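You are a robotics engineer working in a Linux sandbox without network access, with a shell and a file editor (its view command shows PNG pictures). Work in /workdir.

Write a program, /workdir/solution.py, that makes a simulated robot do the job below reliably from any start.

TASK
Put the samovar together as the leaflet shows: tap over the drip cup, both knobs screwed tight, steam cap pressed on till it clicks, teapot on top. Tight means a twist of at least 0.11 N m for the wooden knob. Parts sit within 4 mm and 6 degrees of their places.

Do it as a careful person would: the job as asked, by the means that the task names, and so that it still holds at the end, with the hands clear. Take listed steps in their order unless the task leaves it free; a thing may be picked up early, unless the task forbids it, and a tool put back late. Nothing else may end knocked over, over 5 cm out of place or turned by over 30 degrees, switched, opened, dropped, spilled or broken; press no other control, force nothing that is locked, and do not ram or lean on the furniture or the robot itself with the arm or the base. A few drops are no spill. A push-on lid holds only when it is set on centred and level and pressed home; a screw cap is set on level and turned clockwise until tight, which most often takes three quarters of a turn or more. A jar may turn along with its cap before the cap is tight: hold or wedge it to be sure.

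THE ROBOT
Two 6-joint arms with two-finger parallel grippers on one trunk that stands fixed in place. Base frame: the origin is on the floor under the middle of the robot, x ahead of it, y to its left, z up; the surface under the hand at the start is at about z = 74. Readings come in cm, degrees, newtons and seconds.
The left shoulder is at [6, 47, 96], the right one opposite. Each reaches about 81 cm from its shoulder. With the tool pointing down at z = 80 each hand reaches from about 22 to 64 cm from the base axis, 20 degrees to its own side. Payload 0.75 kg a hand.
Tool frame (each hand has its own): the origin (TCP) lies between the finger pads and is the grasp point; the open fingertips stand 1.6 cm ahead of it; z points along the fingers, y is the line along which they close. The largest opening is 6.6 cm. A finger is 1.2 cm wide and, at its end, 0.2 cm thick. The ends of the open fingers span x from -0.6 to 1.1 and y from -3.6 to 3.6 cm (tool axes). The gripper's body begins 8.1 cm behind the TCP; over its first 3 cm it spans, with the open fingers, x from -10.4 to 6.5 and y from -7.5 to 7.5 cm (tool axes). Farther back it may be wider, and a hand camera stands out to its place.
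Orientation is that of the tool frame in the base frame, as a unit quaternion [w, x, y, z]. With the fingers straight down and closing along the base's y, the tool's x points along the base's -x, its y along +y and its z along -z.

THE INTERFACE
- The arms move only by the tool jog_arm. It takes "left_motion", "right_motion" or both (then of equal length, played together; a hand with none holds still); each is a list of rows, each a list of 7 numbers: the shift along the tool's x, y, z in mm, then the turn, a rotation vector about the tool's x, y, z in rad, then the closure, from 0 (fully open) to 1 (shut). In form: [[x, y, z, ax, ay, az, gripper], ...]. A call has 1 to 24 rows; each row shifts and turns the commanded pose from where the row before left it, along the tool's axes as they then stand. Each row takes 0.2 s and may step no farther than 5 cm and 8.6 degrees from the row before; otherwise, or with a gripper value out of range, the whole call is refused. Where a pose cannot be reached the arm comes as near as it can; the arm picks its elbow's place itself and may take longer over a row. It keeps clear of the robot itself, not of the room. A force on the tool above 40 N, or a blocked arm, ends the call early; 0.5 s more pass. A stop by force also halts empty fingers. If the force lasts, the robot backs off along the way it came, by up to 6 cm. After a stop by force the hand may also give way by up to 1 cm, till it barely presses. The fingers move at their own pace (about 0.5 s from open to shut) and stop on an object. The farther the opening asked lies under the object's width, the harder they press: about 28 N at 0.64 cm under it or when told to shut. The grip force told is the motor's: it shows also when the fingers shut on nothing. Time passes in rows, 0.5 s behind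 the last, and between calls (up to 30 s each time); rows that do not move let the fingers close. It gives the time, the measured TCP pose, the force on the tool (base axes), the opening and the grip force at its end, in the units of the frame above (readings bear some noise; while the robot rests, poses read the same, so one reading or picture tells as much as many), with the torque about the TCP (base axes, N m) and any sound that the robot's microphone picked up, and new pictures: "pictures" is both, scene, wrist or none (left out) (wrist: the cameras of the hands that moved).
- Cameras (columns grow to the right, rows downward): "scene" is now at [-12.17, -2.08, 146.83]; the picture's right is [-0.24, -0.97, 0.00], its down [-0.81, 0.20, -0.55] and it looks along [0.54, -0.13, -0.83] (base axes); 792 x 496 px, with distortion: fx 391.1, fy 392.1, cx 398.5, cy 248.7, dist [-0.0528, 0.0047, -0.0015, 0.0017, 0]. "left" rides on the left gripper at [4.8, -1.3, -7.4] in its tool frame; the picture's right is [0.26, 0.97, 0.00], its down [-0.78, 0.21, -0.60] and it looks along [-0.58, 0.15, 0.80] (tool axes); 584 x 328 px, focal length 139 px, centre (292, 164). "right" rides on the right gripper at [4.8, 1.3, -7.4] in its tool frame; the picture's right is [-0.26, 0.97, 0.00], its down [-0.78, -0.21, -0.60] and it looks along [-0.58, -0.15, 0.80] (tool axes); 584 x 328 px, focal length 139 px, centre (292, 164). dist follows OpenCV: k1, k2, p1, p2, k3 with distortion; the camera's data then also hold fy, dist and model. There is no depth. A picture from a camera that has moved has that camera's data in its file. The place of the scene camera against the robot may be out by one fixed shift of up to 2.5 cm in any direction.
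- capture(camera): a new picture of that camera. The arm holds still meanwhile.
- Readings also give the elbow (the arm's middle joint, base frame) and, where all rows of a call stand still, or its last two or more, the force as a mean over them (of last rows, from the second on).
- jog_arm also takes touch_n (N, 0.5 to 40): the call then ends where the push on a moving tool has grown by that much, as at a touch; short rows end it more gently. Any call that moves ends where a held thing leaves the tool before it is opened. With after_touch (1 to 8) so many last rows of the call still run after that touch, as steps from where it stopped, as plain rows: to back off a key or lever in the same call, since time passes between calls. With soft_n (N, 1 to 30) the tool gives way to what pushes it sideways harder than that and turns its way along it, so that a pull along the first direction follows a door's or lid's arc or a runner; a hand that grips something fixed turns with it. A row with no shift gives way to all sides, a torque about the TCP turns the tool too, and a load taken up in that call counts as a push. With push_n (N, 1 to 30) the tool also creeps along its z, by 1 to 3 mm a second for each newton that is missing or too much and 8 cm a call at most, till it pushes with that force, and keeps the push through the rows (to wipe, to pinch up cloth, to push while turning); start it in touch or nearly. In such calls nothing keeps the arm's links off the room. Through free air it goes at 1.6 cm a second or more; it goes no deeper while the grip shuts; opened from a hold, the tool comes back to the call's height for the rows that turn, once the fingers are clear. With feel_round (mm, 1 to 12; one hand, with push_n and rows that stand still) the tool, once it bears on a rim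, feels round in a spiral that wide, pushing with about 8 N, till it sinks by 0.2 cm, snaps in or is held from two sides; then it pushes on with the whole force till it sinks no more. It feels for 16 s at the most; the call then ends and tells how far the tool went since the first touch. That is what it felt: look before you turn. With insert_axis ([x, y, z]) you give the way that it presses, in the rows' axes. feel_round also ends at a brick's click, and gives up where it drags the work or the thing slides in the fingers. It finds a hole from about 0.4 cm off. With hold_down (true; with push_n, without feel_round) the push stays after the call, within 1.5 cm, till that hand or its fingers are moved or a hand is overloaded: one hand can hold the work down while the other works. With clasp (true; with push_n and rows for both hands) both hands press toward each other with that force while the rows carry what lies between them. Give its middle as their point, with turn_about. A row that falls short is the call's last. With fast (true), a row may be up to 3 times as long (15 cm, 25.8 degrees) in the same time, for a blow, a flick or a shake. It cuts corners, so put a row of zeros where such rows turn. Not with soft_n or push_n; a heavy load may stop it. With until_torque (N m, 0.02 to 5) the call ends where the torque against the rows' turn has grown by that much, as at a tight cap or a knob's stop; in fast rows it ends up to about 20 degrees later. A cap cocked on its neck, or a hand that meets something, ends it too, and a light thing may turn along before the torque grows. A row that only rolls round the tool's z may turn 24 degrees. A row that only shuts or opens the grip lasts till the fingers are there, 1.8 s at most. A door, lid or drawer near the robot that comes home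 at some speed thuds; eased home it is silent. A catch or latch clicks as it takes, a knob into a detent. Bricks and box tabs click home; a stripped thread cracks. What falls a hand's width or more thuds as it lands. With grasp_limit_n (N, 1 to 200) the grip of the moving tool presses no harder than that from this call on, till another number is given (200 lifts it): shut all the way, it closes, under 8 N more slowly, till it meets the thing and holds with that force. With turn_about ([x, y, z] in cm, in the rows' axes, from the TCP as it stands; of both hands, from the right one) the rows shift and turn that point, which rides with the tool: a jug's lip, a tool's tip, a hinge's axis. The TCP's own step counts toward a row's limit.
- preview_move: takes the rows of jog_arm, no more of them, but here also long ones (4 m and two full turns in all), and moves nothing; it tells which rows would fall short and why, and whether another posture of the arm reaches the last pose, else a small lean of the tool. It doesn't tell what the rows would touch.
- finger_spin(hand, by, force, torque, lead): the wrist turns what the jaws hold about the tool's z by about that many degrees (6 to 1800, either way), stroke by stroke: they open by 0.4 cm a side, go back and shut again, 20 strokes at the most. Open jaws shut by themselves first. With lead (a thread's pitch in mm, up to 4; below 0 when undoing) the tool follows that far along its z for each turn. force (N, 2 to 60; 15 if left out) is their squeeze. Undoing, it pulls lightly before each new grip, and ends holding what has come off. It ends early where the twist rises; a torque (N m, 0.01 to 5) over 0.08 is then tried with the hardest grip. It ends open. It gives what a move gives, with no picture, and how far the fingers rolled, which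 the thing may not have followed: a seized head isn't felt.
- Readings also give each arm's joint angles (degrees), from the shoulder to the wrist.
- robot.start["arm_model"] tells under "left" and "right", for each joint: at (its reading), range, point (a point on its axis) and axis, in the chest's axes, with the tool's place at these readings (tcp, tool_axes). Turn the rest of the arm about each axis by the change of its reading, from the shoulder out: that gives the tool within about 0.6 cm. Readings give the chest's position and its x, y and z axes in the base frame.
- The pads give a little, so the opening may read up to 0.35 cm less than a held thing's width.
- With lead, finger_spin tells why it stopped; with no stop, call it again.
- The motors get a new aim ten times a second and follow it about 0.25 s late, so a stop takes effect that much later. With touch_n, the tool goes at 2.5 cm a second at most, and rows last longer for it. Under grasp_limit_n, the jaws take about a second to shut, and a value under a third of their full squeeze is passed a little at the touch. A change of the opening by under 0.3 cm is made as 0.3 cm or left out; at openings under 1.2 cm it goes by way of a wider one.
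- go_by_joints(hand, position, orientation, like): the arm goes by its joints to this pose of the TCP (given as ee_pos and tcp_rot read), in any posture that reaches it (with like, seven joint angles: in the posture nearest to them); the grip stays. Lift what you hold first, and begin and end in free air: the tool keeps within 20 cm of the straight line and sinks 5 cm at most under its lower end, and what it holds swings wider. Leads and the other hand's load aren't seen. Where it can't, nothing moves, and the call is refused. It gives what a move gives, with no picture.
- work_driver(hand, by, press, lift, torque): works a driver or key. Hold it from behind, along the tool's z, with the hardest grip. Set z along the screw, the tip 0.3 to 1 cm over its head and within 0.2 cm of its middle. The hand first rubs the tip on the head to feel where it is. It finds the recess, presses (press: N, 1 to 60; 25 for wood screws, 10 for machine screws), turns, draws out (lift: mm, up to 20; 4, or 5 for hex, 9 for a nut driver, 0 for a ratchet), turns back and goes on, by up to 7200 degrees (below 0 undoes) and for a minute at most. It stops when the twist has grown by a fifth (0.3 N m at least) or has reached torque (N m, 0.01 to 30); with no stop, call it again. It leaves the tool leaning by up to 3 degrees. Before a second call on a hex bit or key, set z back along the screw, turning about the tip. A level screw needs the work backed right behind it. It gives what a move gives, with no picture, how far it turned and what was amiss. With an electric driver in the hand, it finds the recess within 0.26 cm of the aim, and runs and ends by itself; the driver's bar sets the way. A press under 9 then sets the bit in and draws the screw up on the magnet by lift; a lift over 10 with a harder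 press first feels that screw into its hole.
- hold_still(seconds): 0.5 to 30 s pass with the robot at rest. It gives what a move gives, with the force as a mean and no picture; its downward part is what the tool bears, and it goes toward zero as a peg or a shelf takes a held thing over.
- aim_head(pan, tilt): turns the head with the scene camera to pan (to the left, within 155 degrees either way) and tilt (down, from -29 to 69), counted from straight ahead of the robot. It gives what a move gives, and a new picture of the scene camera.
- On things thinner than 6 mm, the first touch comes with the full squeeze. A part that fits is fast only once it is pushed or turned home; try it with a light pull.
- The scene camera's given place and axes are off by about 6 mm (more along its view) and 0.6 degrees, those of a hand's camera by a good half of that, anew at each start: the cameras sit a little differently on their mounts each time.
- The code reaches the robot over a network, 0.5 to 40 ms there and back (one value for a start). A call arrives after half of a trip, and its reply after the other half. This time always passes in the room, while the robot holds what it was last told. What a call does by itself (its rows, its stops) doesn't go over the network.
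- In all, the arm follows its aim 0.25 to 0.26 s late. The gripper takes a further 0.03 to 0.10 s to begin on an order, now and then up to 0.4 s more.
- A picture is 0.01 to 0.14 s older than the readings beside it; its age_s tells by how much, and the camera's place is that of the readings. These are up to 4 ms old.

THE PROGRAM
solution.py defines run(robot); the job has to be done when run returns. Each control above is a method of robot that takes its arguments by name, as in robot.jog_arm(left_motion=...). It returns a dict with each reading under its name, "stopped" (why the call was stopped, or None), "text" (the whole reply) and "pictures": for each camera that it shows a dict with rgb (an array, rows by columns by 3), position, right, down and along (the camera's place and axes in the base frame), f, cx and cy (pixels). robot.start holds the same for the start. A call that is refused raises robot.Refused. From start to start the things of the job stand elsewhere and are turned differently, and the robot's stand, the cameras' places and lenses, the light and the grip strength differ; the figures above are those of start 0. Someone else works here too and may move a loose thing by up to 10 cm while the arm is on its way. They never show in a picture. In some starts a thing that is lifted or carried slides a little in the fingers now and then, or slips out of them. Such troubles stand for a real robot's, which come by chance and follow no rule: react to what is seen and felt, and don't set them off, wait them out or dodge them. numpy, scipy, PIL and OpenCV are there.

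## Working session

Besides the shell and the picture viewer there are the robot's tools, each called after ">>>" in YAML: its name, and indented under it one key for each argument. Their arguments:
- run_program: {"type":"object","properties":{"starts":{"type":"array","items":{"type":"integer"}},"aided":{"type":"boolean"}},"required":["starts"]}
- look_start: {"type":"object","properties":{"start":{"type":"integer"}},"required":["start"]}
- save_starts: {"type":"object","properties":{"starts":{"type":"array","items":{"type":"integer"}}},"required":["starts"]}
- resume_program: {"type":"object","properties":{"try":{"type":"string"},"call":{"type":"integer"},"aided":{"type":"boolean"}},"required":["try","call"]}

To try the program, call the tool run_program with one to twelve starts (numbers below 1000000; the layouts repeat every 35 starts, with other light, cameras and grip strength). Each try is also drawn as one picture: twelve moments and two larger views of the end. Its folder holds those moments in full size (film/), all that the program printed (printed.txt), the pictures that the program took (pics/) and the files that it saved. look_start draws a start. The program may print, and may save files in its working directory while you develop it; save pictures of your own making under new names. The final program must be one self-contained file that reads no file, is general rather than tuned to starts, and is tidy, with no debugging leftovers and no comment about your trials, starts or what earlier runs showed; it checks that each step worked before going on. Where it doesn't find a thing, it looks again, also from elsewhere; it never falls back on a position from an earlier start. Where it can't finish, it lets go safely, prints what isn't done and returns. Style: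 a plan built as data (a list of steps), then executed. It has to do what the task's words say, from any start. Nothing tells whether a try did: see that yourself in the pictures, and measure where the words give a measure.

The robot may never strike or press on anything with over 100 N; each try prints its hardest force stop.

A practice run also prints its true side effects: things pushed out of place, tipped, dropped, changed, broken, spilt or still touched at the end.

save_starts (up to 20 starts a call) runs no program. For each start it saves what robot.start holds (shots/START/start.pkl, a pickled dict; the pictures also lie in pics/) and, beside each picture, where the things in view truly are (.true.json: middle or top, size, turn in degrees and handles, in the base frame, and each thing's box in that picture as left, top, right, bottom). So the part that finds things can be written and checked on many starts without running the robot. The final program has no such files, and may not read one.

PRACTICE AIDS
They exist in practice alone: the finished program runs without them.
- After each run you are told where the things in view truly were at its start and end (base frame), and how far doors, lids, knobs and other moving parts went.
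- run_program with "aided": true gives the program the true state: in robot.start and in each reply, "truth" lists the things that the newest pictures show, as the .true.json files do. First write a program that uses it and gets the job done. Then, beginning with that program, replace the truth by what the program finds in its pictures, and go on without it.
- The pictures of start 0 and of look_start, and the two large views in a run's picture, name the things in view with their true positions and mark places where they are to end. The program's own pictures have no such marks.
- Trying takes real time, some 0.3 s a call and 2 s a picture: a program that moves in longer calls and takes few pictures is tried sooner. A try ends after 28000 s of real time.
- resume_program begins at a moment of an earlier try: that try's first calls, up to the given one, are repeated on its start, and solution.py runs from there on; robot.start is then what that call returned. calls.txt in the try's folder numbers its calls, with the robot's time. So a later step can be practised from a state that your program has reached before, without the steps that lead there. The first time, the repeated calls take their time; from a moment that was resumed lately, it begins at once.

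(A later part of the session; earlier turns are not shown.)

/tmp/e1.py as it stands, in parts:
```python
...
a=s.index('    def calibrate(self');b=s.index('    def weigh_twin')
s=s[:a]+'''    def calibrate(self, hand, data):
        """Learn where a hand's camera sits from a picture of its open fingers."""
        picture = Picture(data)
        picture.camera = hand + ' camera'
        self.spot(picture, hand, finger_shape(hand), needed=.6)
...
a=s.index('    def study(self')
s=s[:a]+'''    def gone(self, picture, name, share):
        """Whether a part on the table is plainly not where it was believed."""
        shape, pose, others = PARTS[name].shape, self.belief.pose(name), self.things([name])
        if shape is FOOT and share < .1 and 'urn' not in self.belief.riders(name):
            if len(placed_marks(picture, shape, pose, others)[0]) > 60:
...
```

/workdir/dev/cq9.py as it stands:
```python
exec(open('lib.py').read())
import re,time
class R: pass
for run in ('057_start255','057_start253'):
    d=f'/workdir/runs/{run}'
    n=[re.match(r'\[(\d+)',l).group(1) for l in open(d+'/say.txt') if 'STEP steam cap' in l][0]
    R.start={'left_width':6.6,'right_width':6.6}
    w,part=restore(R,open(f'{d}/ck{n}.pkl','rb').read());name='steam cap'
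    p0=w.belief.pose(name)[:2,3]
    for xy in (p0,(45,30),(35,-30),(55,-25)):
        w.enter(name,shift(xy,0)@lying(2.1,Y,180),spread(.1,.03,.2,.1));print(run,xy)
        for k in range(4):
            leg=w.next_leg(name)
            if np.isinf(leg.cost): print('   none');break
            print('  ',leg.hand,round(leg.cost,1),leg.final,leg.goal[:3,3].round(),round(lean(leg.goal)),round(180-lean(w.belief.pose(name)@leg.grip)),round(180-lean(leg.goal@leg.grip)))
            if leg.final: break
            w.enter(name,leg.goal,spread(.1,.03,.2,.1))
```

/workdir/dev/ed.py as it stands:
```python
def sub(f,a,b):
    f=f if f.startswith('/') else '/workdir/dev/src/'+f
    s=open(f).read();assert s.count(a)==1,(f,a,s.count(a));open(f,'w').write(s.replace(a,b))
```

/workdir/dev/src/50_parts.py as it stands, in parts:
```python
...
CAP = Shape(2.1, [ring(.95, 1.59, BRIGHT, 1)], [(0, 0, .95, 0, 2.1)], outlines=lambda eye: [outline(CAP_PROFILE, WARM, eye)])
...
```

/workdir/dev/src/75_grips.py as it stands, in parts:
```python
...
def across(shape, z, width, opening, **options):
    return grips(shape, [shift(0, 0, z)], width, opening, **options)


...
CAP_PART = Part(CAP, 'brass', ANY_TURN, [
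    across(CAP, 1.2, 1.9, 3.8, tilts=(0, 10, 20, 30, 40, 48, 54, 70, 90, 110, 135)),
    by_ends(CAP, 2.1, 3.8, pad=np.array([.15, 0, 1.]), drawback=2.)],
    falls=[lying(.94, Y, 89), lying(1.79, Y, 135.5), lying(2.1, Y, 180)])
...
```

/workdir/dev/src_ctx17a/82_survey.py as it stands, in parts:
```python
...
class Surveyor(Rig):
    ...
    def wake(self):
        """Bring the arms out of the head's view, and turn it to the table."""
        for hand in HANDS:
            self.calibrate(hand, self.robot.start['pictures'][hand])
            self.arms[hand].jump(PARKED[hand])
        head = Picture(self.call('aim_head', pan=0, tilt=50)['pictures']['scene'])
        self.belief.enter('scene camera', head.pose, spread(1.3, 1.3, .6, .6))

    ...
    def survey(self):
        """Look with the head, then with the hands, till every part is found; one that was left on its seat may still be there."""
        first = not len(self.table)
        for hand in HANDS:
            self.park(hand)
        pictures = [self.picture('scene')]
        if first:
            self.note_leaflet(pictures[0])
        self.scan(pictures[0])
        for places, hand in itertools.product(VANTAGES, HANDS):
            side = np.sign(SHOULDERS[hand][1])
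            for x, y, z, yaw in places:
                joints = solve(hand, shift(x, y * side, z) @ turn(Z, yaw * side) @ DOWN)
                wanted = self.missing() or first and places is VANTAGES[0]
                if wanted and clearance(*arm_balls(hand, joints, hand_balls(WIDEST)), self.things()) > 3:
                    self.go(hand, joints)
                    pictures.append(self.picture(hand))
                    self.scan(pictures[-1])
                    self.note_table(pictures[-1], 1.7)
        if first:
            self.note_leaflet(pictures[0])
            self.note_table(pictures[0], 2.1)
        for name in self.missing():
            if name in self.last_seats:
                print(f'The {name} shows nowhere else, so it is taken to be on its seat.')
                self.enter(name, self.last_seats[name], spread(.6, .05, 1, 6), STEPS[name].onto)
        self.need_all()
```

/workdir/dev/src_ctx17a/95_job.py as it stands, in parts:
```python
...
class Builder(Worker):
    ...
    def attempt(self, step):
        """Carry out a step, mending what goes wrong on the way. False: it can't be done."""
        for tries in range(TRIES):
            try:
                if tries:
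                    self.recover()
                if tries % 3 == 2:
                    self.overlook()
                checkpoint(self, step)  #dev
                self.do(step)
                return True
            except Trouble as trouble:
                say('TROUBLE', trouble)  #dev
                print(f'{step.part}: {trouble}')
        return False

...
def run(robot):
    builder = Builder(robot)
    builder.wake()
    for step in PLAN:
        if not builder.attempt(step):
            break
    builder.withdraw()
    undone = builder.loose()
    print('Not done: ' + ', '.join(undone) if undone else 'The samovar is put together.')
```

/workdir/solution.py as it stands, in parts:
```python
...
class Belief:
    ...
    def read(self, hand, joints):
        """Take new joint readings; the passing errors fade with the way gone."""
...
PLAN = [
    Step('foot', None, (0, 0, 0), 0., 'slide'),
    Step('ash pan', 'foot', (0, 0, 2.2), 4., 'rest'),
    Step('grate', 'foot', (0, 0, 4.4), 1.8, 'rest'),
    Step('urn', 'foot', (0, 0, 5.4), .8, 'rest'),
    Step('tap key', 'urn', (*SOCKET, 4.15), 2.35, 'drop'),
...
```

```bash
cd /workdir/dev; cat > e_.py <<'E'
from ed import sub
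sub('75_grips.py','''    across(CAP, 1.2, 1.9, 3.8, tilts=(0, 10, 20, 30, 40, 48, 54, 70, 90, 110, 135)),
''','''    across(CAP, 1.2, 1.9, 3.8, tilts=(0, 10, 20, 30, 40, 48, 54, 70, 90, 110)),
    across(CAP, 1., 1.9, 3.8, tilts=(135, 143), pad=np.array([.15, 0, 1.])),
''')
E
python3 e_.py; python3 cq9.py; cat main.py; cat src/00_head.py src/20_kinematics.py src/40_vision.py src/60_belief.py
```

```text
057_start255 [ 27.73 -13.19]
   right 14.8 False [ 45. -53.  75.] 89 45 46
   right 3.7 True [31.  3. 93.] 0 35 54
057_start255 (45, 30)
   left 9.9 False [49. 39. 75.] 89 45 46
   left 3.6 True [31.  3. 93.] 0 41 48
057_start255 (35, -30)
   right 13.7 False [ 45. -53.  75.] 89 45 46
   right 3.7 True [31.  3. 93.] 0 35 54
057_start255 (55, -25)
   right 16.2 False [ 45. -53.  75.] 89 45 46
   right 3.7 True [31.  3. 93.] 0 35 54
057_start253 [60.11 24.87]
   left 10.4 False [51. 37. 75.] 89 45 46
   left 3.6 True [45. 10. 93.] 0 41 48
057_start253 (45, 30)
   left 10.0 False [51. 37. 75.] 89 45 46
   left 3.6 True [45. 10. 93.] 0 41 48
057_start253 (35, -30)
   right 26.5 False [34. -5. 76.] 180 37 37
   left 17.8 False [55. 42. 76.] 136 37 7
   left 9.2 False [51. 37. 75.] 89 0 46
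   left 3.6 True [45. 10. 93.] 0 41 48
057_start253 (55, -25)
   right 27.2 False [34. -5. 76.] 180 37 37
   left 17.8 False [55. 42. 76.] 136 37 8
   left 9.2 False [51. 37. 75.] 89 0 46
   left 3.6 True [45. 10. 93.] 0 41 48
_run=run
def run(robot):
    try:
        if globals().get('CK'):
            w,part=restore(robot,CK)
            for step in PLAN[list(STEPS).index(part):list(STEPS).index(globals().get('LAST','teapot lid'))+1]:
                if not w.attempt(step): break
            w.withdraw()
        else:
            if globals().get('LAST'): del PLAN[list(STEPS).index(LAST)+1:]
            _run(robot)
    except Exception as e:
        say(traceback.format_exc());print('ERR',repr(e))
    dump()
import copy
import itertools
from collections import namedtuple

import cv2
import numpy as np
from numpy.linalg import inv, norm
from scipy.sparse import csgraph, csr_matrix
from scipy.spatial import cKDTree
from scipy.spatial.transform import Rotation


# ---------------------------------------------------------------- kinematics
# Joint angles are in degrees, counted alike for both arms.

HANDS = ('left', 'right')
SHOULDERS = {'left': np.array([6, 47, 96.]), 'right': np.array([6, -47, 96.])}
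READING_SIGNS = {'left': np.array([-1, 1, 1, -1, 1, -1]), 'right': np.ones(6)}
JOINT_AXES = np.array([Z, Y, Y, Z, Y, Z])
UPPER_ARM, FOREARM, HAND_LENGTH = np.array([5.955, 0, 30]), 30, 19.97
LINKS = [shift(0, 0, 0), shift(0, 0, 0), shift(UPPER_ARM), shift(0, 0, FOREARM), shift(0, 0, 0), shift(0, 0, 0)]
LOWEST, HIGHEST = np.array([-100, -70, 22, -100, 12, -165]), np.array([100, 71.5, 165, 100, 122, 165])
END_STOPS = np.array([[-175, -104, 0, -175, -105, -175], [175, 70, 175, 175, 126, 175]])
JOINT_SWEEP = np.array([.9, .9, .7, .3, .35, .15])  # cm of the hand for a degree
DOWN = np.diag([-1., 1, -1, 1])


def chain(hand, joints):
    """The frames of the six joints and of the tool."""
    frames = [shift(SHOULDERS[hand])]
    for k, (link, axis) in enumerate(zip(LINKS, JOINT_AXES)):
        frames.append(frames[-1] @ link @ turn(axis, joints[..., k]))
    return frames[1:] + [frames[-1] @ shift(0, 0, HAND_LENGTH)]


def jacobian(frames):
    """The tool's nudge for one degree of each joint."""
    axes = np.array([frame[:3, :3] @ axis for frame, axis in zip(frames, JOINT_AXES)])
    levers = frames[-1][:3, 3] - np.array([frame[:3, 3] for frame in frames[:6]])
    return np.radians(np.hstack([np.cross(axes, levers), axes]).T)


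def solve(hand, tools):
    """Joint angles for tool poses, elbow up; a pose out of reach gets a straight arm."""
    wrist = tools[..., :3, 3] - HAND_LENGTH * tools[..., :3, 2] - SHOULDERS[hand]
    upper, crook = norm(UPPER_ARM), np.arctan2(UPPER_ARM[0], UPPER_ARM[2])
    bend = np.arccos(np.clip(((wrist ** 2).sum(-1) - upper ** 2 - FOREARM ** 2) / (2 * upper * FOREARM), -1, 1))
    pitch = (np.arctan2(norm(wrist[..., :2], axis=-1), wrist[..., 2]) - crook
             - np.arctan2(FOREARM * np.sin(bend), upper + FOREARM * np.cos(bend)))
    waist, shoulder, elbow = heading(wrist), np.degrees(pitch), np.degrees(bend + crook)
    rest = turn(Y, -shoulder - elbow) @ turn(Z, -waist) @ tools
    return np.stack([waist, shoulder, elbow, heading(rest[..., :2, 2]), np.degrees(np.arccos(np.clip(rest[..., 2, 2], -1, 1))),
                     heading(rest[..., 2, :2] * [-1, 1])], -1)


def torques(hand, joints, load):
    """What the arm's weight and a load (N) at the tool put on each joint, in N m."""
    frames = chain(hand, joints)
    weights = [(2, 8.85), (3, 7.65), (6, 2.45 + load)]
    return np.stack([sum(weight * np.cross(frames[at][..., :3, 3] - frames[k][..., :3, 3], frames[k][..., :3, :3] @ axis)[..., 2]
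                         for at, weight in weights if at > k) for k, axis in enumerate(JOINT_AXES)], -1) / 100


def leeway(joints):
    """Degrees to the nearest limit of the working range."""
    return np.minimum(joints - LOWEST, HIGHEST - joints).min(-1)


def read_pose(reply, hand):
    pose = shift(reply[hand + '_ee_pos'])
    pose[:3, :3] = Rotation.from_quat(np.roll(reply[hand + '_tcp_rot'], -1)).as_matrix()
    return pose


def read_joints(reply, hand):
    """The joint readings, made finer by the tool's pose, which is told with more digits."""
    joints = np.delete(reply[hand + '_joint angles'], 2) * READING_SIGNS[hand]
    frames, weights = chain(hand, joints), np.array([200, 200, 200, 1500, 1500, 1500])
    slopes = jacobian(frames) * weights[:, None]
    miss = between(frames[-1], read_pose(reply, hand)) * weights
    return joints + np.linalg.solve(slopes.T @ slopes + 900 * np.eye(6), slopes.T @ miss)
# ---------------------------------------------------------------- vision

ROUNDS = ((5, 1.5), (3, 1.), (2, .7), (1.5, .7), (1.5, .7))  # pixels of reach and blur in each round of a fit


class Picture:
    """A camera's picture with the camera's pose (x right, y down, z along)."""

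    def __init__(self, data, pose=None):
        self.rgb = np.asarray(data['rgb'], np.float32)
        self.focal = np.array([data['f'], data.get('fy', data['f'])])
        self.centre = np.array([data['cx'], data['cy']], float)
        self.dist = np.array(data.get('dist', np.zeros(5)), float)
        if pose is None:
            pose = np.eye(4)
            pose[:3, :3] = Rotation.from_matrix(np.c_[data['right'], data['down'], data['along']]).as_matrix()
            pose[:3, 3] = data['position']
        self.pose = pose
        self.free = np.ones(self.rgb.shape[:2], np.uint8)
        self.blurred, self.camera = {}, None

    def project(self, points):
        local = (points - self.pose[:3, 3]) @ self.pose[:3, :3]
        flat = local[..., :2] / np.maximum(local[..., 2:], .05)
        if self.dist.any():
            k1, k2, p1, p2, k3 = self.dist
            x, y = np.moveaxis(np.clip(flat, -2, 2), -1, 0)
            square = x * x + y * y
            gain = 1 + square * (k1 + square * (k2 + square * k3))
            flat = np.stack([x * gain + 2 * p1 * x * y + p2 * (square + 2 * x * x),
                             y * gain + 2 * p2 * x * y + p1 * (square + 2 * y * y)], -1)
        return flat * self.focal + self.centre - .5

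    def on_level(self, pixels, z):
        """Where the rays through pixels meet the level z."""
        pixels = np.asarray(pixels, float).reshape(-1, 1, 2)
        flat = cv2.undistortPoints((pixels + .5 - self.centre) / self.focal, np.eye(3), self.dist)[:, 0]
        rays = np.c_[flat, np.ones(len(flat))] @ self.pose[:3, :3].T
        return self.pose[:3, 3] + rays * (z - self.pose[2, 3]) / np.minimum(rays[:, 2:], -1e-3)

    def sees(self, pixels):
        height, width = self.free.shape
        column, row = np.moveaxis(np.rint(np.clip(pixels, -9, 9999)).astype(int), -1, 0)
        inside = (column > 1) & (column < width - 2) & (row > 1) & (row < height - 2)
        return inside & (self.free[row * inside, column * inside] > 0)

    def colours(self, pixels, blur):
        if blur not in self.blurred:
            self.blurred[blur] = cv2.GaussianBlur(self.rgb, (0, 0), blur)
        grid = pixels.reshape(-1, pixels.shape[-2], 2).astype(np.float32)
        pieces = [cv2.remap(self.blurred[blur], grid[i:i + 30000], None, cv2.INTER_LINEAR,
                            borderMode=cv2.BORDER_REPLICATE) for i in range(0, len(grid), 30000)]
        return np.vstack(pieces).reshape(pixels.shape[:-1] + (3,))

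    def response(self, pixels, normals, tints, blur):
        """How strongly the picture shows each mark at pixels (mark, trial, 2)."""
        reach = normals[:, None] * max(blur, .9)
        weights = TINTS[tints][:, None]
        inner, outer = ((self.colours(pixels + sign * reach, blur) * weights).sum(-1) for sign in (-1, 1))
        out = np.where(tints[:, None] == EITHER, abs(inner - outer), inner - outer)
        thin = tints >= LINE
        if thin.any():
            inner, middle, outer = ((self.colours(pixels[thin] + k * reach[thin], blur) * weights[thin]).sum(-1)
                                    for k in (-1.7, 0, 1.7))
            out[thin] = (inner + outer - 2 * middle - .5 * abs(inner - outer)) * blur * 1.5
        return out


def placed_marks(picture, shape, pose, screens=()):
    """A shape's marks that should show: base points, pixels, outward normals in the picture and tints."""
    eye = apply(inv(pose), picture.pose[None, :3, 3])[0]
    marks = shape.marks(eye)
    marks = marks[((eye - marks[:, :3]) * marks[:, 9:12]).sum(1) >= 0]
    marks = marks[~hidden(marks[:, :3], eye, shape.opaque)]
    points = apply(pose, marks[:, :3])
    pixels = picture.project(points)
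    keep = picture.sees(pixels)
    for other, other_pose in screens:
        back = inv(other_pose)
        keep &= ~hidden(apply(back, points), apply(back, picture.pose[None, :3, 3])[0], other.screen)
    marks, points, pixels = marks[keep], points[keep], pixels[keep]
    tangents, outward = (picture.project(points + .02 * marks[:, k:k + 3] @ pose[:3, :3].T) - pixels for k in (3, 6))
    normals = unit(tangents[:, ::-1] * [1, -1])
    normals *= np.where((normals * outward).sum(1) < 0, -1, 1)[:, None]
    return points, pixels, normals, marks[:, 12].astype(int)


def edge_offsets(picture, pixels, normals, tints, reach, blur):
    """How far along its normal each mark's edge lies, in pixels, and how plain it is (0 to 1)."""
    trials = np.arange(-reach - .5, reach + .6, .5)
    strength = picture.response(pixels[:, None] + normals[:, None] * trials[:, None], normals, tints, blur)
    peak = (strength[:, 1:-1] >= strength[:, :-2]) & (strength[:, 1:-1] > strength[:, 2:])
    merit = np.where(peak, strength[:, 1:-1], 0) * np.exp(-(trials[1:-1] / reach) ** 2)
    best = merit.argmax(1) + 1
    before, top, after = (strength[np.arange(len(best)), best + k] for k in (-1, 0, 1))
    offsets = trials[best] + .25 * np.clip((before - after) / np.minimum(before - 2 * top + after, -1e-6), -2, 2)
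    return offsets, np.clip((top - 3) / 9, 0, 1) * (merit.max(1) > 0)


def pixel_slopes(picture, points, normals, origin):
    """How each mark moves along its normal for a nudge of the part about origin."""
    pixels = picture.project(points)
    slopes = np.stack([((picture.project(points + .01 * axis) - pixels) * normals).sum(1) / .01
                       for axis in np.eye(3)], 1)
    return np.hstack([slopes, np.cross(points - origin, slopes)])


def refine(picture, shape, pose, prior, doubt, screens=(), rounds=ROUNDS):
    """Fit a shape to the picture's edges, starting at pose and held by a prior with covariance doubt.

    Returns the pose, the picture's information about it, the share of marks found and their number.
    """
    stiffness = inv(doubt)
    for reach, blur in rounds:
        points, pixels, normals, tints = placed_marks(picture, shape, pose, screens)
        if len(points) < 8:
            return pose, np.zeros((6, 6)), 0., 0
        offsets, plain = edge_offsets(picture, pixels, normals, tints, reach, blur)
        slopes = pixel_slopes(picture, points, normals, pose[:3, 3])
        pull, step, misses = between(pose, prior), np.zeros(6), offsets * .4
        for _ in range(5):
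            weights = plain / (1 + (misses / (.3 * reach)) ** 2) ** 2 / (.5 + .1 * reach ** 2)
            information = slopes.T * weights @ slopes
            step = np.linalg.solve(information + stiffness, slopes.T * weights @ offsets + stiffness @ pull)
            misses = offsets - slopes @ step
        pose = nudge(pose, step)
    found = plain * np.exp(-(misses / .8) ** 2)
    return pose, information, found.mean(), len(points)


def best_turn(picture, shape, pose, swing, screens=()):
    """The pose, turned about its own axis by up to swing degrees, whose marks show best, and whether plainly so."""
    def votes_for(turned):
        _, pixels, normals, tints = placed_marks(picture, shape, turned, screens)
        return (np.tanh(picture.response(pixels[:, None], normals, tints, .7) / 15) - .25).sum() if len(pixels) else 0

    yaws = np.arange(-swing, swing, 1.2)
    votes = np.array([votes_for(turned) for turned in pose @ turn(Z, yaws)])
    best = yaws[votes.argmax()]
    return pose @ turn(Z, best), votes.max() > max(7, votes[abs(wrap(yaws - best)) > 4].max() + 5)


def best_fitted_turn(picture, shape, pose, screens):
    """The best of the fits that start from turns about the shape's own axis, and whether it is plainly the best."""
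    fits = [refine(picture, shape, start, start, spread(.15, .15, .5, 2), screens, ROUNDS[1:4])
            for start in pose @ turn(Z, range(-16, 17, 4))]
    poses, merits = np.array([fit[0] for fit in fits]), np.array([seen * (share - .3) for _, _, share, seen in fits])
    best = poses[merits.argmax()]
    return best, merits.max() > merits[abs(turn_from(best, poses)) > 3].max(initial=0) + 4


def fits_better(picture, shape, pose, other, screens):
    """Whether plainly more of a shape's marks show when it is turned as in one pose than as in the other."""
    shares, counts = zip(*(refine(picture, shape, start, start, spread(.15, .15, .5, .05), screens, ROUNDS[1:])[2:] for start in (pose, other)))
    return (shares[0] - shares[1]) * min(counts) > 6


def search(picture, shape, guess, span, yaws=(0,), screens=(), depths=(-.9, 0, .9), count=5):
    """The best few poses of a shape among shifts across the view within span of guess, turns and depths."""
    sight = guess[:3, 3] + shape.height * guess[:3, 2] - picture.pose[:3, 3]
    pitch = 1.6 * norm(sight) / picture.focal[0]
    steps = np.arange(-np.ceil(span / pitch), np.ceil(span / pitch) + 1) * pitch
    across = unit(np.cross(picture.pose[:3, 1], sight))
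    shifts = (steps[:, None, None] * across + steps[:, None] * np.cross(unit(sight), across)).reshape(-1, 3)
    found = []
    for yaw, depth in itertools.product(yaws, depths):
        pose = nudge(guess, np.r_[depth * unit(sight), 0, 0, np.radians(yaw)])
        points, _, normals, tints = placed_marks(picture, shape, pose, screens)
        if len(points) < 8:
            continue
        pick = slice(None, None, len(points) // 120 + 1)
        pixels = picture.project(points[pick, None] + shifts)
        merit = np.tanh(picture.response(pixels, normals[pick], tints[pick], 1.5) / 20) * picture.sees(pixels)
        merit = merit.mean(0).reshape(len(steps), -1).astype(np.float32)
        peaks = np.flatnonzero(merit == cv2.dilate(merit, np.ones((5, 5))))
        found += [(merit.flat[k], shift(shifts[k]) @ pose) for k in peaks[np.argsort(-merit.flat[peaks])[:3]]]
    return [pose for _, pose in sorted(found, key=lambda item: -item[0])[:count]]


def likely_poses(picture, shape, prior, doubt, screens):
    """Where to start fits of a shape: at its prior, and where a search leads if that is in much doubt."""
    pixel = norm(prior[:3, 3] + prior[:3, 2] * shape.height - picture.pose[:3, 3]) / picture.focal[0]
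    span, swing = 2.8 * np.sqrt(np.linalg.eigvalsh(doubt[:3, :3])[-1]), 2.3 * np.sqrt(doubt[5, 5])
    pitch = min(5 * pixel / max(shape.radius, 1), .25)
    if span < 3 * pixel and swing < pitch:
        return [prior]
    yaws = np.degrees(np.arange(-int(swing / pitch), int(swing / pitch) + 1) * pitch)
    return [prior] + search(picture, shape, prior, span, yaws, screens, (-.9, 0, .9) if span > 1.5 else (0,), 4)
# ---------------------------------------------------------------- belief

# An arm's flaws: lasting and passing joint errors (degrees), give under its own weight and
# under a newton of load, and errors of its mount and links.
FLAWS = np.r_[1, 1, 1, 1.8, 1.8, 2.2, .12, .12, .12, .2, .2, .2, .1, .1, .4, .015, .02, .08, .12, .12, .12, .15, .12, .12]
LASTING, PASSING, GIVE, BUILD = slice(0, 6), slice(6, 12), slice(12, 18), slice(18, 24)


class Belief:
    """A Kalman filter over the arms' flaws and the poses of things, each of which may ride on another."""

    def __init__(self):
        self.doubt = np.zeros((0, 0))
        self.slots, self.parents, self.offsets, self.joints = {}, {}, {}, {}
        self.flaws = {hand: np.zeros(len(FLAWS)) for hand in HANDS}
        self.loads = dict.fromkeys(HANDS, 0.)
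        for hand in HANDS:
            self.reserve(hand, np.diag(FLAWS ** 2))

    def reserve(self, name, doubt):
        if name not in self.slots:
            self.slots[name] = slice(len(self.doubt), len(self.doubt) + len(doubt))
            self.doubt = np.pad(self.doubt, (0, len(doubt)))
        slot = self.slots[name]
        self.doubt[slot] = self.doubt[:, slot] = 0
        self.doubt[slot, slot] = doubt

    def enter(self, name, offset, doubt, parent=None):
        self.reserve(name, doubt)
        self.parents[name], self.offsets[name] = parent, offset

    def swap(self, name, other):
        for table in (self.slots, self.parents, self.offsets):
            table[name], table[other] = table[other], table[name]

    def riders(self, name):
        """All that rides on a thing, and on that in turn."""
        return [rider for child, parent in self.parents.items() if parent == name for rider in [child, *self.riders(child)]]

    def loosen(self, name, doubt):
        """Allow for a move of a thing, whose covariance is given in base axes."""
        axes = np.kron(np.eye(2), self.pose(self.parents[name])[:3, :3])
        self.doubt[self.slots[name], self.slots[name]] += axes.T @ doubt @ axes

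    def read(self, hand, joints):
        """Take new joint readings; the passing errors fade with the way gone."""
        way = abs(joints - self.joints.get(hand, joints))
        kept = np.exp(-(way + way.mean()) / 25)
        rows = np.arange(len(self.doubt))[self.slots[hand]][PASSING]
        self.doubt[rows] *= kept[:, None]
        self.doubt[:, rows] *= kept
        self.doubt[rows, rows] += (1 - kept ** 2) * FLAWS[PASSING] ** 2
        self.flaws[hand][PASSING] *= kept
        self.joints[hand] = joints

    def tool(self, hand, joints):
        """The true pose of the tool at these readings, and its nudge for each flaw."""
        flaws = self.flaws[hand]
        frames = chain(hand, joints + flaws[LASTING] + flaws[PASSING])
        turns, lever = jacobian(frames), frames[-1][:3, 3] - SHOULDERS[hand]
        give = (turns * -turns[2] / [1, .3, .3, 1, .15, 1])[:, [1, 2, 4]]
        give = np.hstack([give, give * self.loads[hand]])
        build = np.zeros((6, 6))
        build[:3] = np.c_[np.eye(3), np.radians(np.cross(X, lever)), frames[1][:3, 2], frames[2][:3, 2]]
        build[3, 3] = np.radians(1)
        return nudge(frames[-1], give @ flaws[GIVE] + build @ flaws[BUILD]), np.hstack([turns, turns, give, build])

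    def readings_for(self, hand, tool):
        """The joint readings at which the tool truly has this pose."""
        errors, wanted = self.flaws[hand][LASTING] + self.flaws[hand][PASSING], tool
        for _ in range(3):
            joints = solve(hand, wanted) - errors
            wanted = nudge(chain(hand, joints + errors)[-1], between(self.tool(hand, joints)[0], tool))
        return joints

    def pose(self, name):
        if name is None:
            return np.eye(4)
        if name in HANDS:
            return self.tool(name, self.joints[name])[0]
        return self.pose(self.parents[name]) @ self.offsets[name]

    def slopes(self, name, origin):
        """How the state's errors move a thing, as a nudge about origin."""
        if name is None:
            return np.zeros((6, len(self.doubt)))
        if name in HANDS:
            out, (pose, own) = self.slopes(None, origin), self.tool(name, self.joints[name])
        else:
            parent = self.pose(self.parents[name])
            out, pose = self.slopes(self.parents[name], origin), parent @ self.offsets[name]
            own = np.kron(np.eye(2), parent[:3, :3])
        out[:, self.slots[name]] += np.vstack([own[:3] + np.cross(own[3:].T, origin - pose[:3, 3]).T, own[3:]])
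        return out

    def relation(self, name, other):
        """The slopes of a thing's pose against another's, and its doubt."""
        origin = self.pose(name)[:3, 3]
        slopes = self.slopes(name, origin) - self.slopes(other, origin)
        return slopes, slopes @ self.doubt @ slopes.T

    def turn_doubt(self, name, other):
        """By how many degrees a thing's heading against another's is in doubt."""
        return np.degrees(np.sqrt(self.relation(name, other)[1][5, 5]))

    def hang(self, name, parent):
        """Let a thing ride on another from now on."""
        frame, change = self.pose(parent), np.eye(len(self.doubt))
        change[self.slots[name]] = np.kron(np.eye(2), frame[:3, :3].T) @ self.relation(name, parent)[0]
        self.doubt = change @ self.doubt @ change.T
        self.offsets[name], self.parents[name] = inv(frame) @ self.pose(name), parent

    def learn(self, name, other, information, pull):
        """Take a measurement of a thing against another, as its information and that times the nudge found."""
        slopes, doubt = self.relation(name, other)
        gain = self.doubt @ slopes.T @ inv(np.eye(6) + information @ doubt)
        self.doubt = self.doubt - gain @ information @ slopes @ self.doubt
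        self.doubt = (self.doubt + self.doubt.T) / 2
        change = gain @ pull
        for hand in HANDS:
            self.flaws[hand] += change[self.slots[hand]]
        for thing, offset in self.offsets.items():
            self.offsets[thing] = nudge(offset, change[self.slots[thing]])

    def gauge(self, name, other, point, way, by, error):
        """Take it as known, within error, that a point of a thing lies farther along a way than believed."""
        slopes = np.r_[way, np.cross(point - self.pose(name)[:3, 3], way)] / error
        self.learn(name, other, np.outer(slopes, slopes), slopes * by / error)

    def align(self, name, other, pose, error):
        """Take it as known, within error (degrees), that a thing is turned about its own axis as in this pose."""
        information = one_way(0, 0, 0, pose[:3, 2] / np.radians(error))
        self.learn(name, other, information, information @ between(self.pose(name), pose))

    def pin(self, name, other, pose, doubt):
        """Take it as known, within doubt, that a thing has this pose while the other is where it is believed."""
        self.learn(name, other, inv(doubt), inv(doubt) @ between(self.pose(name), pose))
```

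```bash
cd /workdir/dev; cat > e_.py <<'E'
from ed import sub
sub('82_survey.py','''        first = not len(self.table)
        for hand''','''        first = not len(self.table)
        if first:
            self.wake()
        for hand''')
sub('95_job.py','''    builder.wake()
''','')
sub('95_job.py','''                return True
            except Trouble as trouble:''','''                return True
            except (Trouble, LinAlgError) as trouble:''')
sub('00_head.py','import inv, norm','import LinAlgError, inv, norm')
E
python3 e_.py
cat > final.py <<'E'
import glob,ast,re,builtins,symtable
parts=['\n'.join(l for l in open(f).read().split('\n') if not l.endswith('#dev')).strip('\n') for f in sorted(glob.glob('/workdir/dev/src/*.py'))]
s='\n\n\n'.join(parts)+'\n'
open('/workdir/solution.py','w').write(s)
t=ast.parse(s);print(s.count('\n'),'lines; longest',max(map(len,s.split('\n'))))
loads={n.id for n in ast.walk(t) if isinstance(n,ast.Name) and isinstance(n.ctx,ast.Load)}
attrs={n.attr for n in ast.walk(t) if isinstance(n,ast.Attribute) and isinstance(n.ctx,ast.Load)}
st=symtable.symtable(s,'s','exec');G={x.get_name() for x in st.get_symbols() if x.is_assigned() or x.is_imported() or x.is_namespace()}
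print('unused globals',G-loads-{'run'})
def walk(tb):
    for x in tb.get_symbols():
        if x.is_global() and x.get_name() not in G and not hasattr(builtins,x.get_name()): print('UNDEFINED',tb.get_name(),x.get_name())
    for c in tb.get_children(): walk(c)
walk(st)
for f in ast.walk(t):
    if isinstance(f,ast.FunctionDef):
        used={n.id for n in ast.walk(f) if isinstance(n,ast.Name) and isinstance(n.ctx,ast.Load)}
        made={n.id for n in ast.walk(f) if isinstance(n,ast.Name) and isinstance(n.ctx,ast.Store)}|{a.arg for a in f.args.args}
        if made-used-{'_','self'}: print('unused local',f.name,made-used-{'_','self'})
    if isinstance(f,ast.ClassDef):
        for m in f.body:
            if isinstance(m,ast.FunctionDef) and m.name not in attrs and m.name!='__init__': print('unused method',m.name)
print('unread attrs',{n.attr for n in ast.walk(t) if isinstance(n,ast.Attribute) and isinstance(n.ctx,ast.Store)}-attrs)
print('leftovers',re.findall(r'#dev|truth|pickle|open\(|\bsay\(',s))
E
python3 final.py; head -30 ../solution.py; awk 'length>140' ../solution.py | wc -l; awk 'length>130' ../solution.py | wc -l;  awk 'length>120' ../solution.py | wc -l
```

```text
2584 lines; longest 144
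unused globals set()
unread attrs set()
leftovers []
import copy
import itertools
from collections import namedtuple

import cv2
import numpy as np
from numpy.linalg import LinAlgError, inv, norm
from scipy.sparse import csgraph, csr_matrix
from scipy.spatial import cKDTree
from scipy.spatial.transform import Rotation


# ---------------------------------------------------------------- geometry
# Lengths are in cm. A pose is a 4 x 4 matrix; most helpers also take stacks of them.

X, Y, Z = np.eye(3)


def turn(axis, degrees):
    """The pose that turns about an axis through the origin."""
    degrees = np.asarray(degrees, float)
    vectors = np.radians(degrees).reshape(-1, 1) * axis
    out = np.tile(np.eye(4), (len(vectors), 1, 1))
    out[:, :3, :3] = Rotation.from_rotvec(vectors).as_matrix()
    return out.reshape(degrees.shape + (4, 4))


def shift(*vector):
    out = np.eye(4)
    out[:3, 3] = np.hstack(vector)
5
20
83
```

```bash
cd /workdir/dev; python3 - <<'E'
s=open('src/00_head.py').read()
open('src/00_head.py','w').write('''"""Puts the samovar together as its leaflet shows.

The parts are found by fitting models of their edges to the pictures of the head and the hands. A Kalman filter
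keeps their poses together with the errors of the soft arms. PLAN lists the steps, and Builder carries each one
out, checks it and mends what has gone wrong.
"""
'''+s)
E
python3 final.py; ls ../runs/057_start255 | grep -v ck; cat fin.py; du -sh ../runs; df -h /workdir | tail -1; cp ../solution.py final_v1.py
```

```text
2590 lines; longest 144
unused globals set()
unread attrs set()
leftovers []
calls.txt
film
film.png
log.pkl
pics
printed.txt
say.txt
solution.py
# fin.py RUN: final true misfits from the last truth in the log
exec(open('lib.py').read())
for d in sorted(glob.glob('/workdir/runs/'+sys.argv[1]+'*')):
    try: L,V=pickle.load(open(d+'/log.pkl','rb'))
    except: continue
    T={}
    for l in L[-60:]:
        if l:
            for t in l[2].get('truth',[]): T[t['name']]=t
    P={TN[n]:(tpose(t),t) for n,t in T.items() if n in TN};out=[]
    for n,on in (('urn','foot'),('tap key','urn'),('ring lid','urn'),('crown','ring lid'),('teapot','crown'),('teapot','urn'),('teapot lid','teapot')):
        if n in P and on in P:
            o=inv(P[on][0])@P[n][0];s=STEPS[n].seat
            out.append(f"{n[-6:]}/{on[-4:]} {norm(o[:2,3]-s[:2]):.2f} z{o[2,3]-s[2]:.1f} y{heading(o[:3,0]):.0f} t{P[n][1]['tilt']}")
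    print(d[-3:],' | '.join(out))
15G	../runs
/dev/vda        252G   17G   65G  21% /
```

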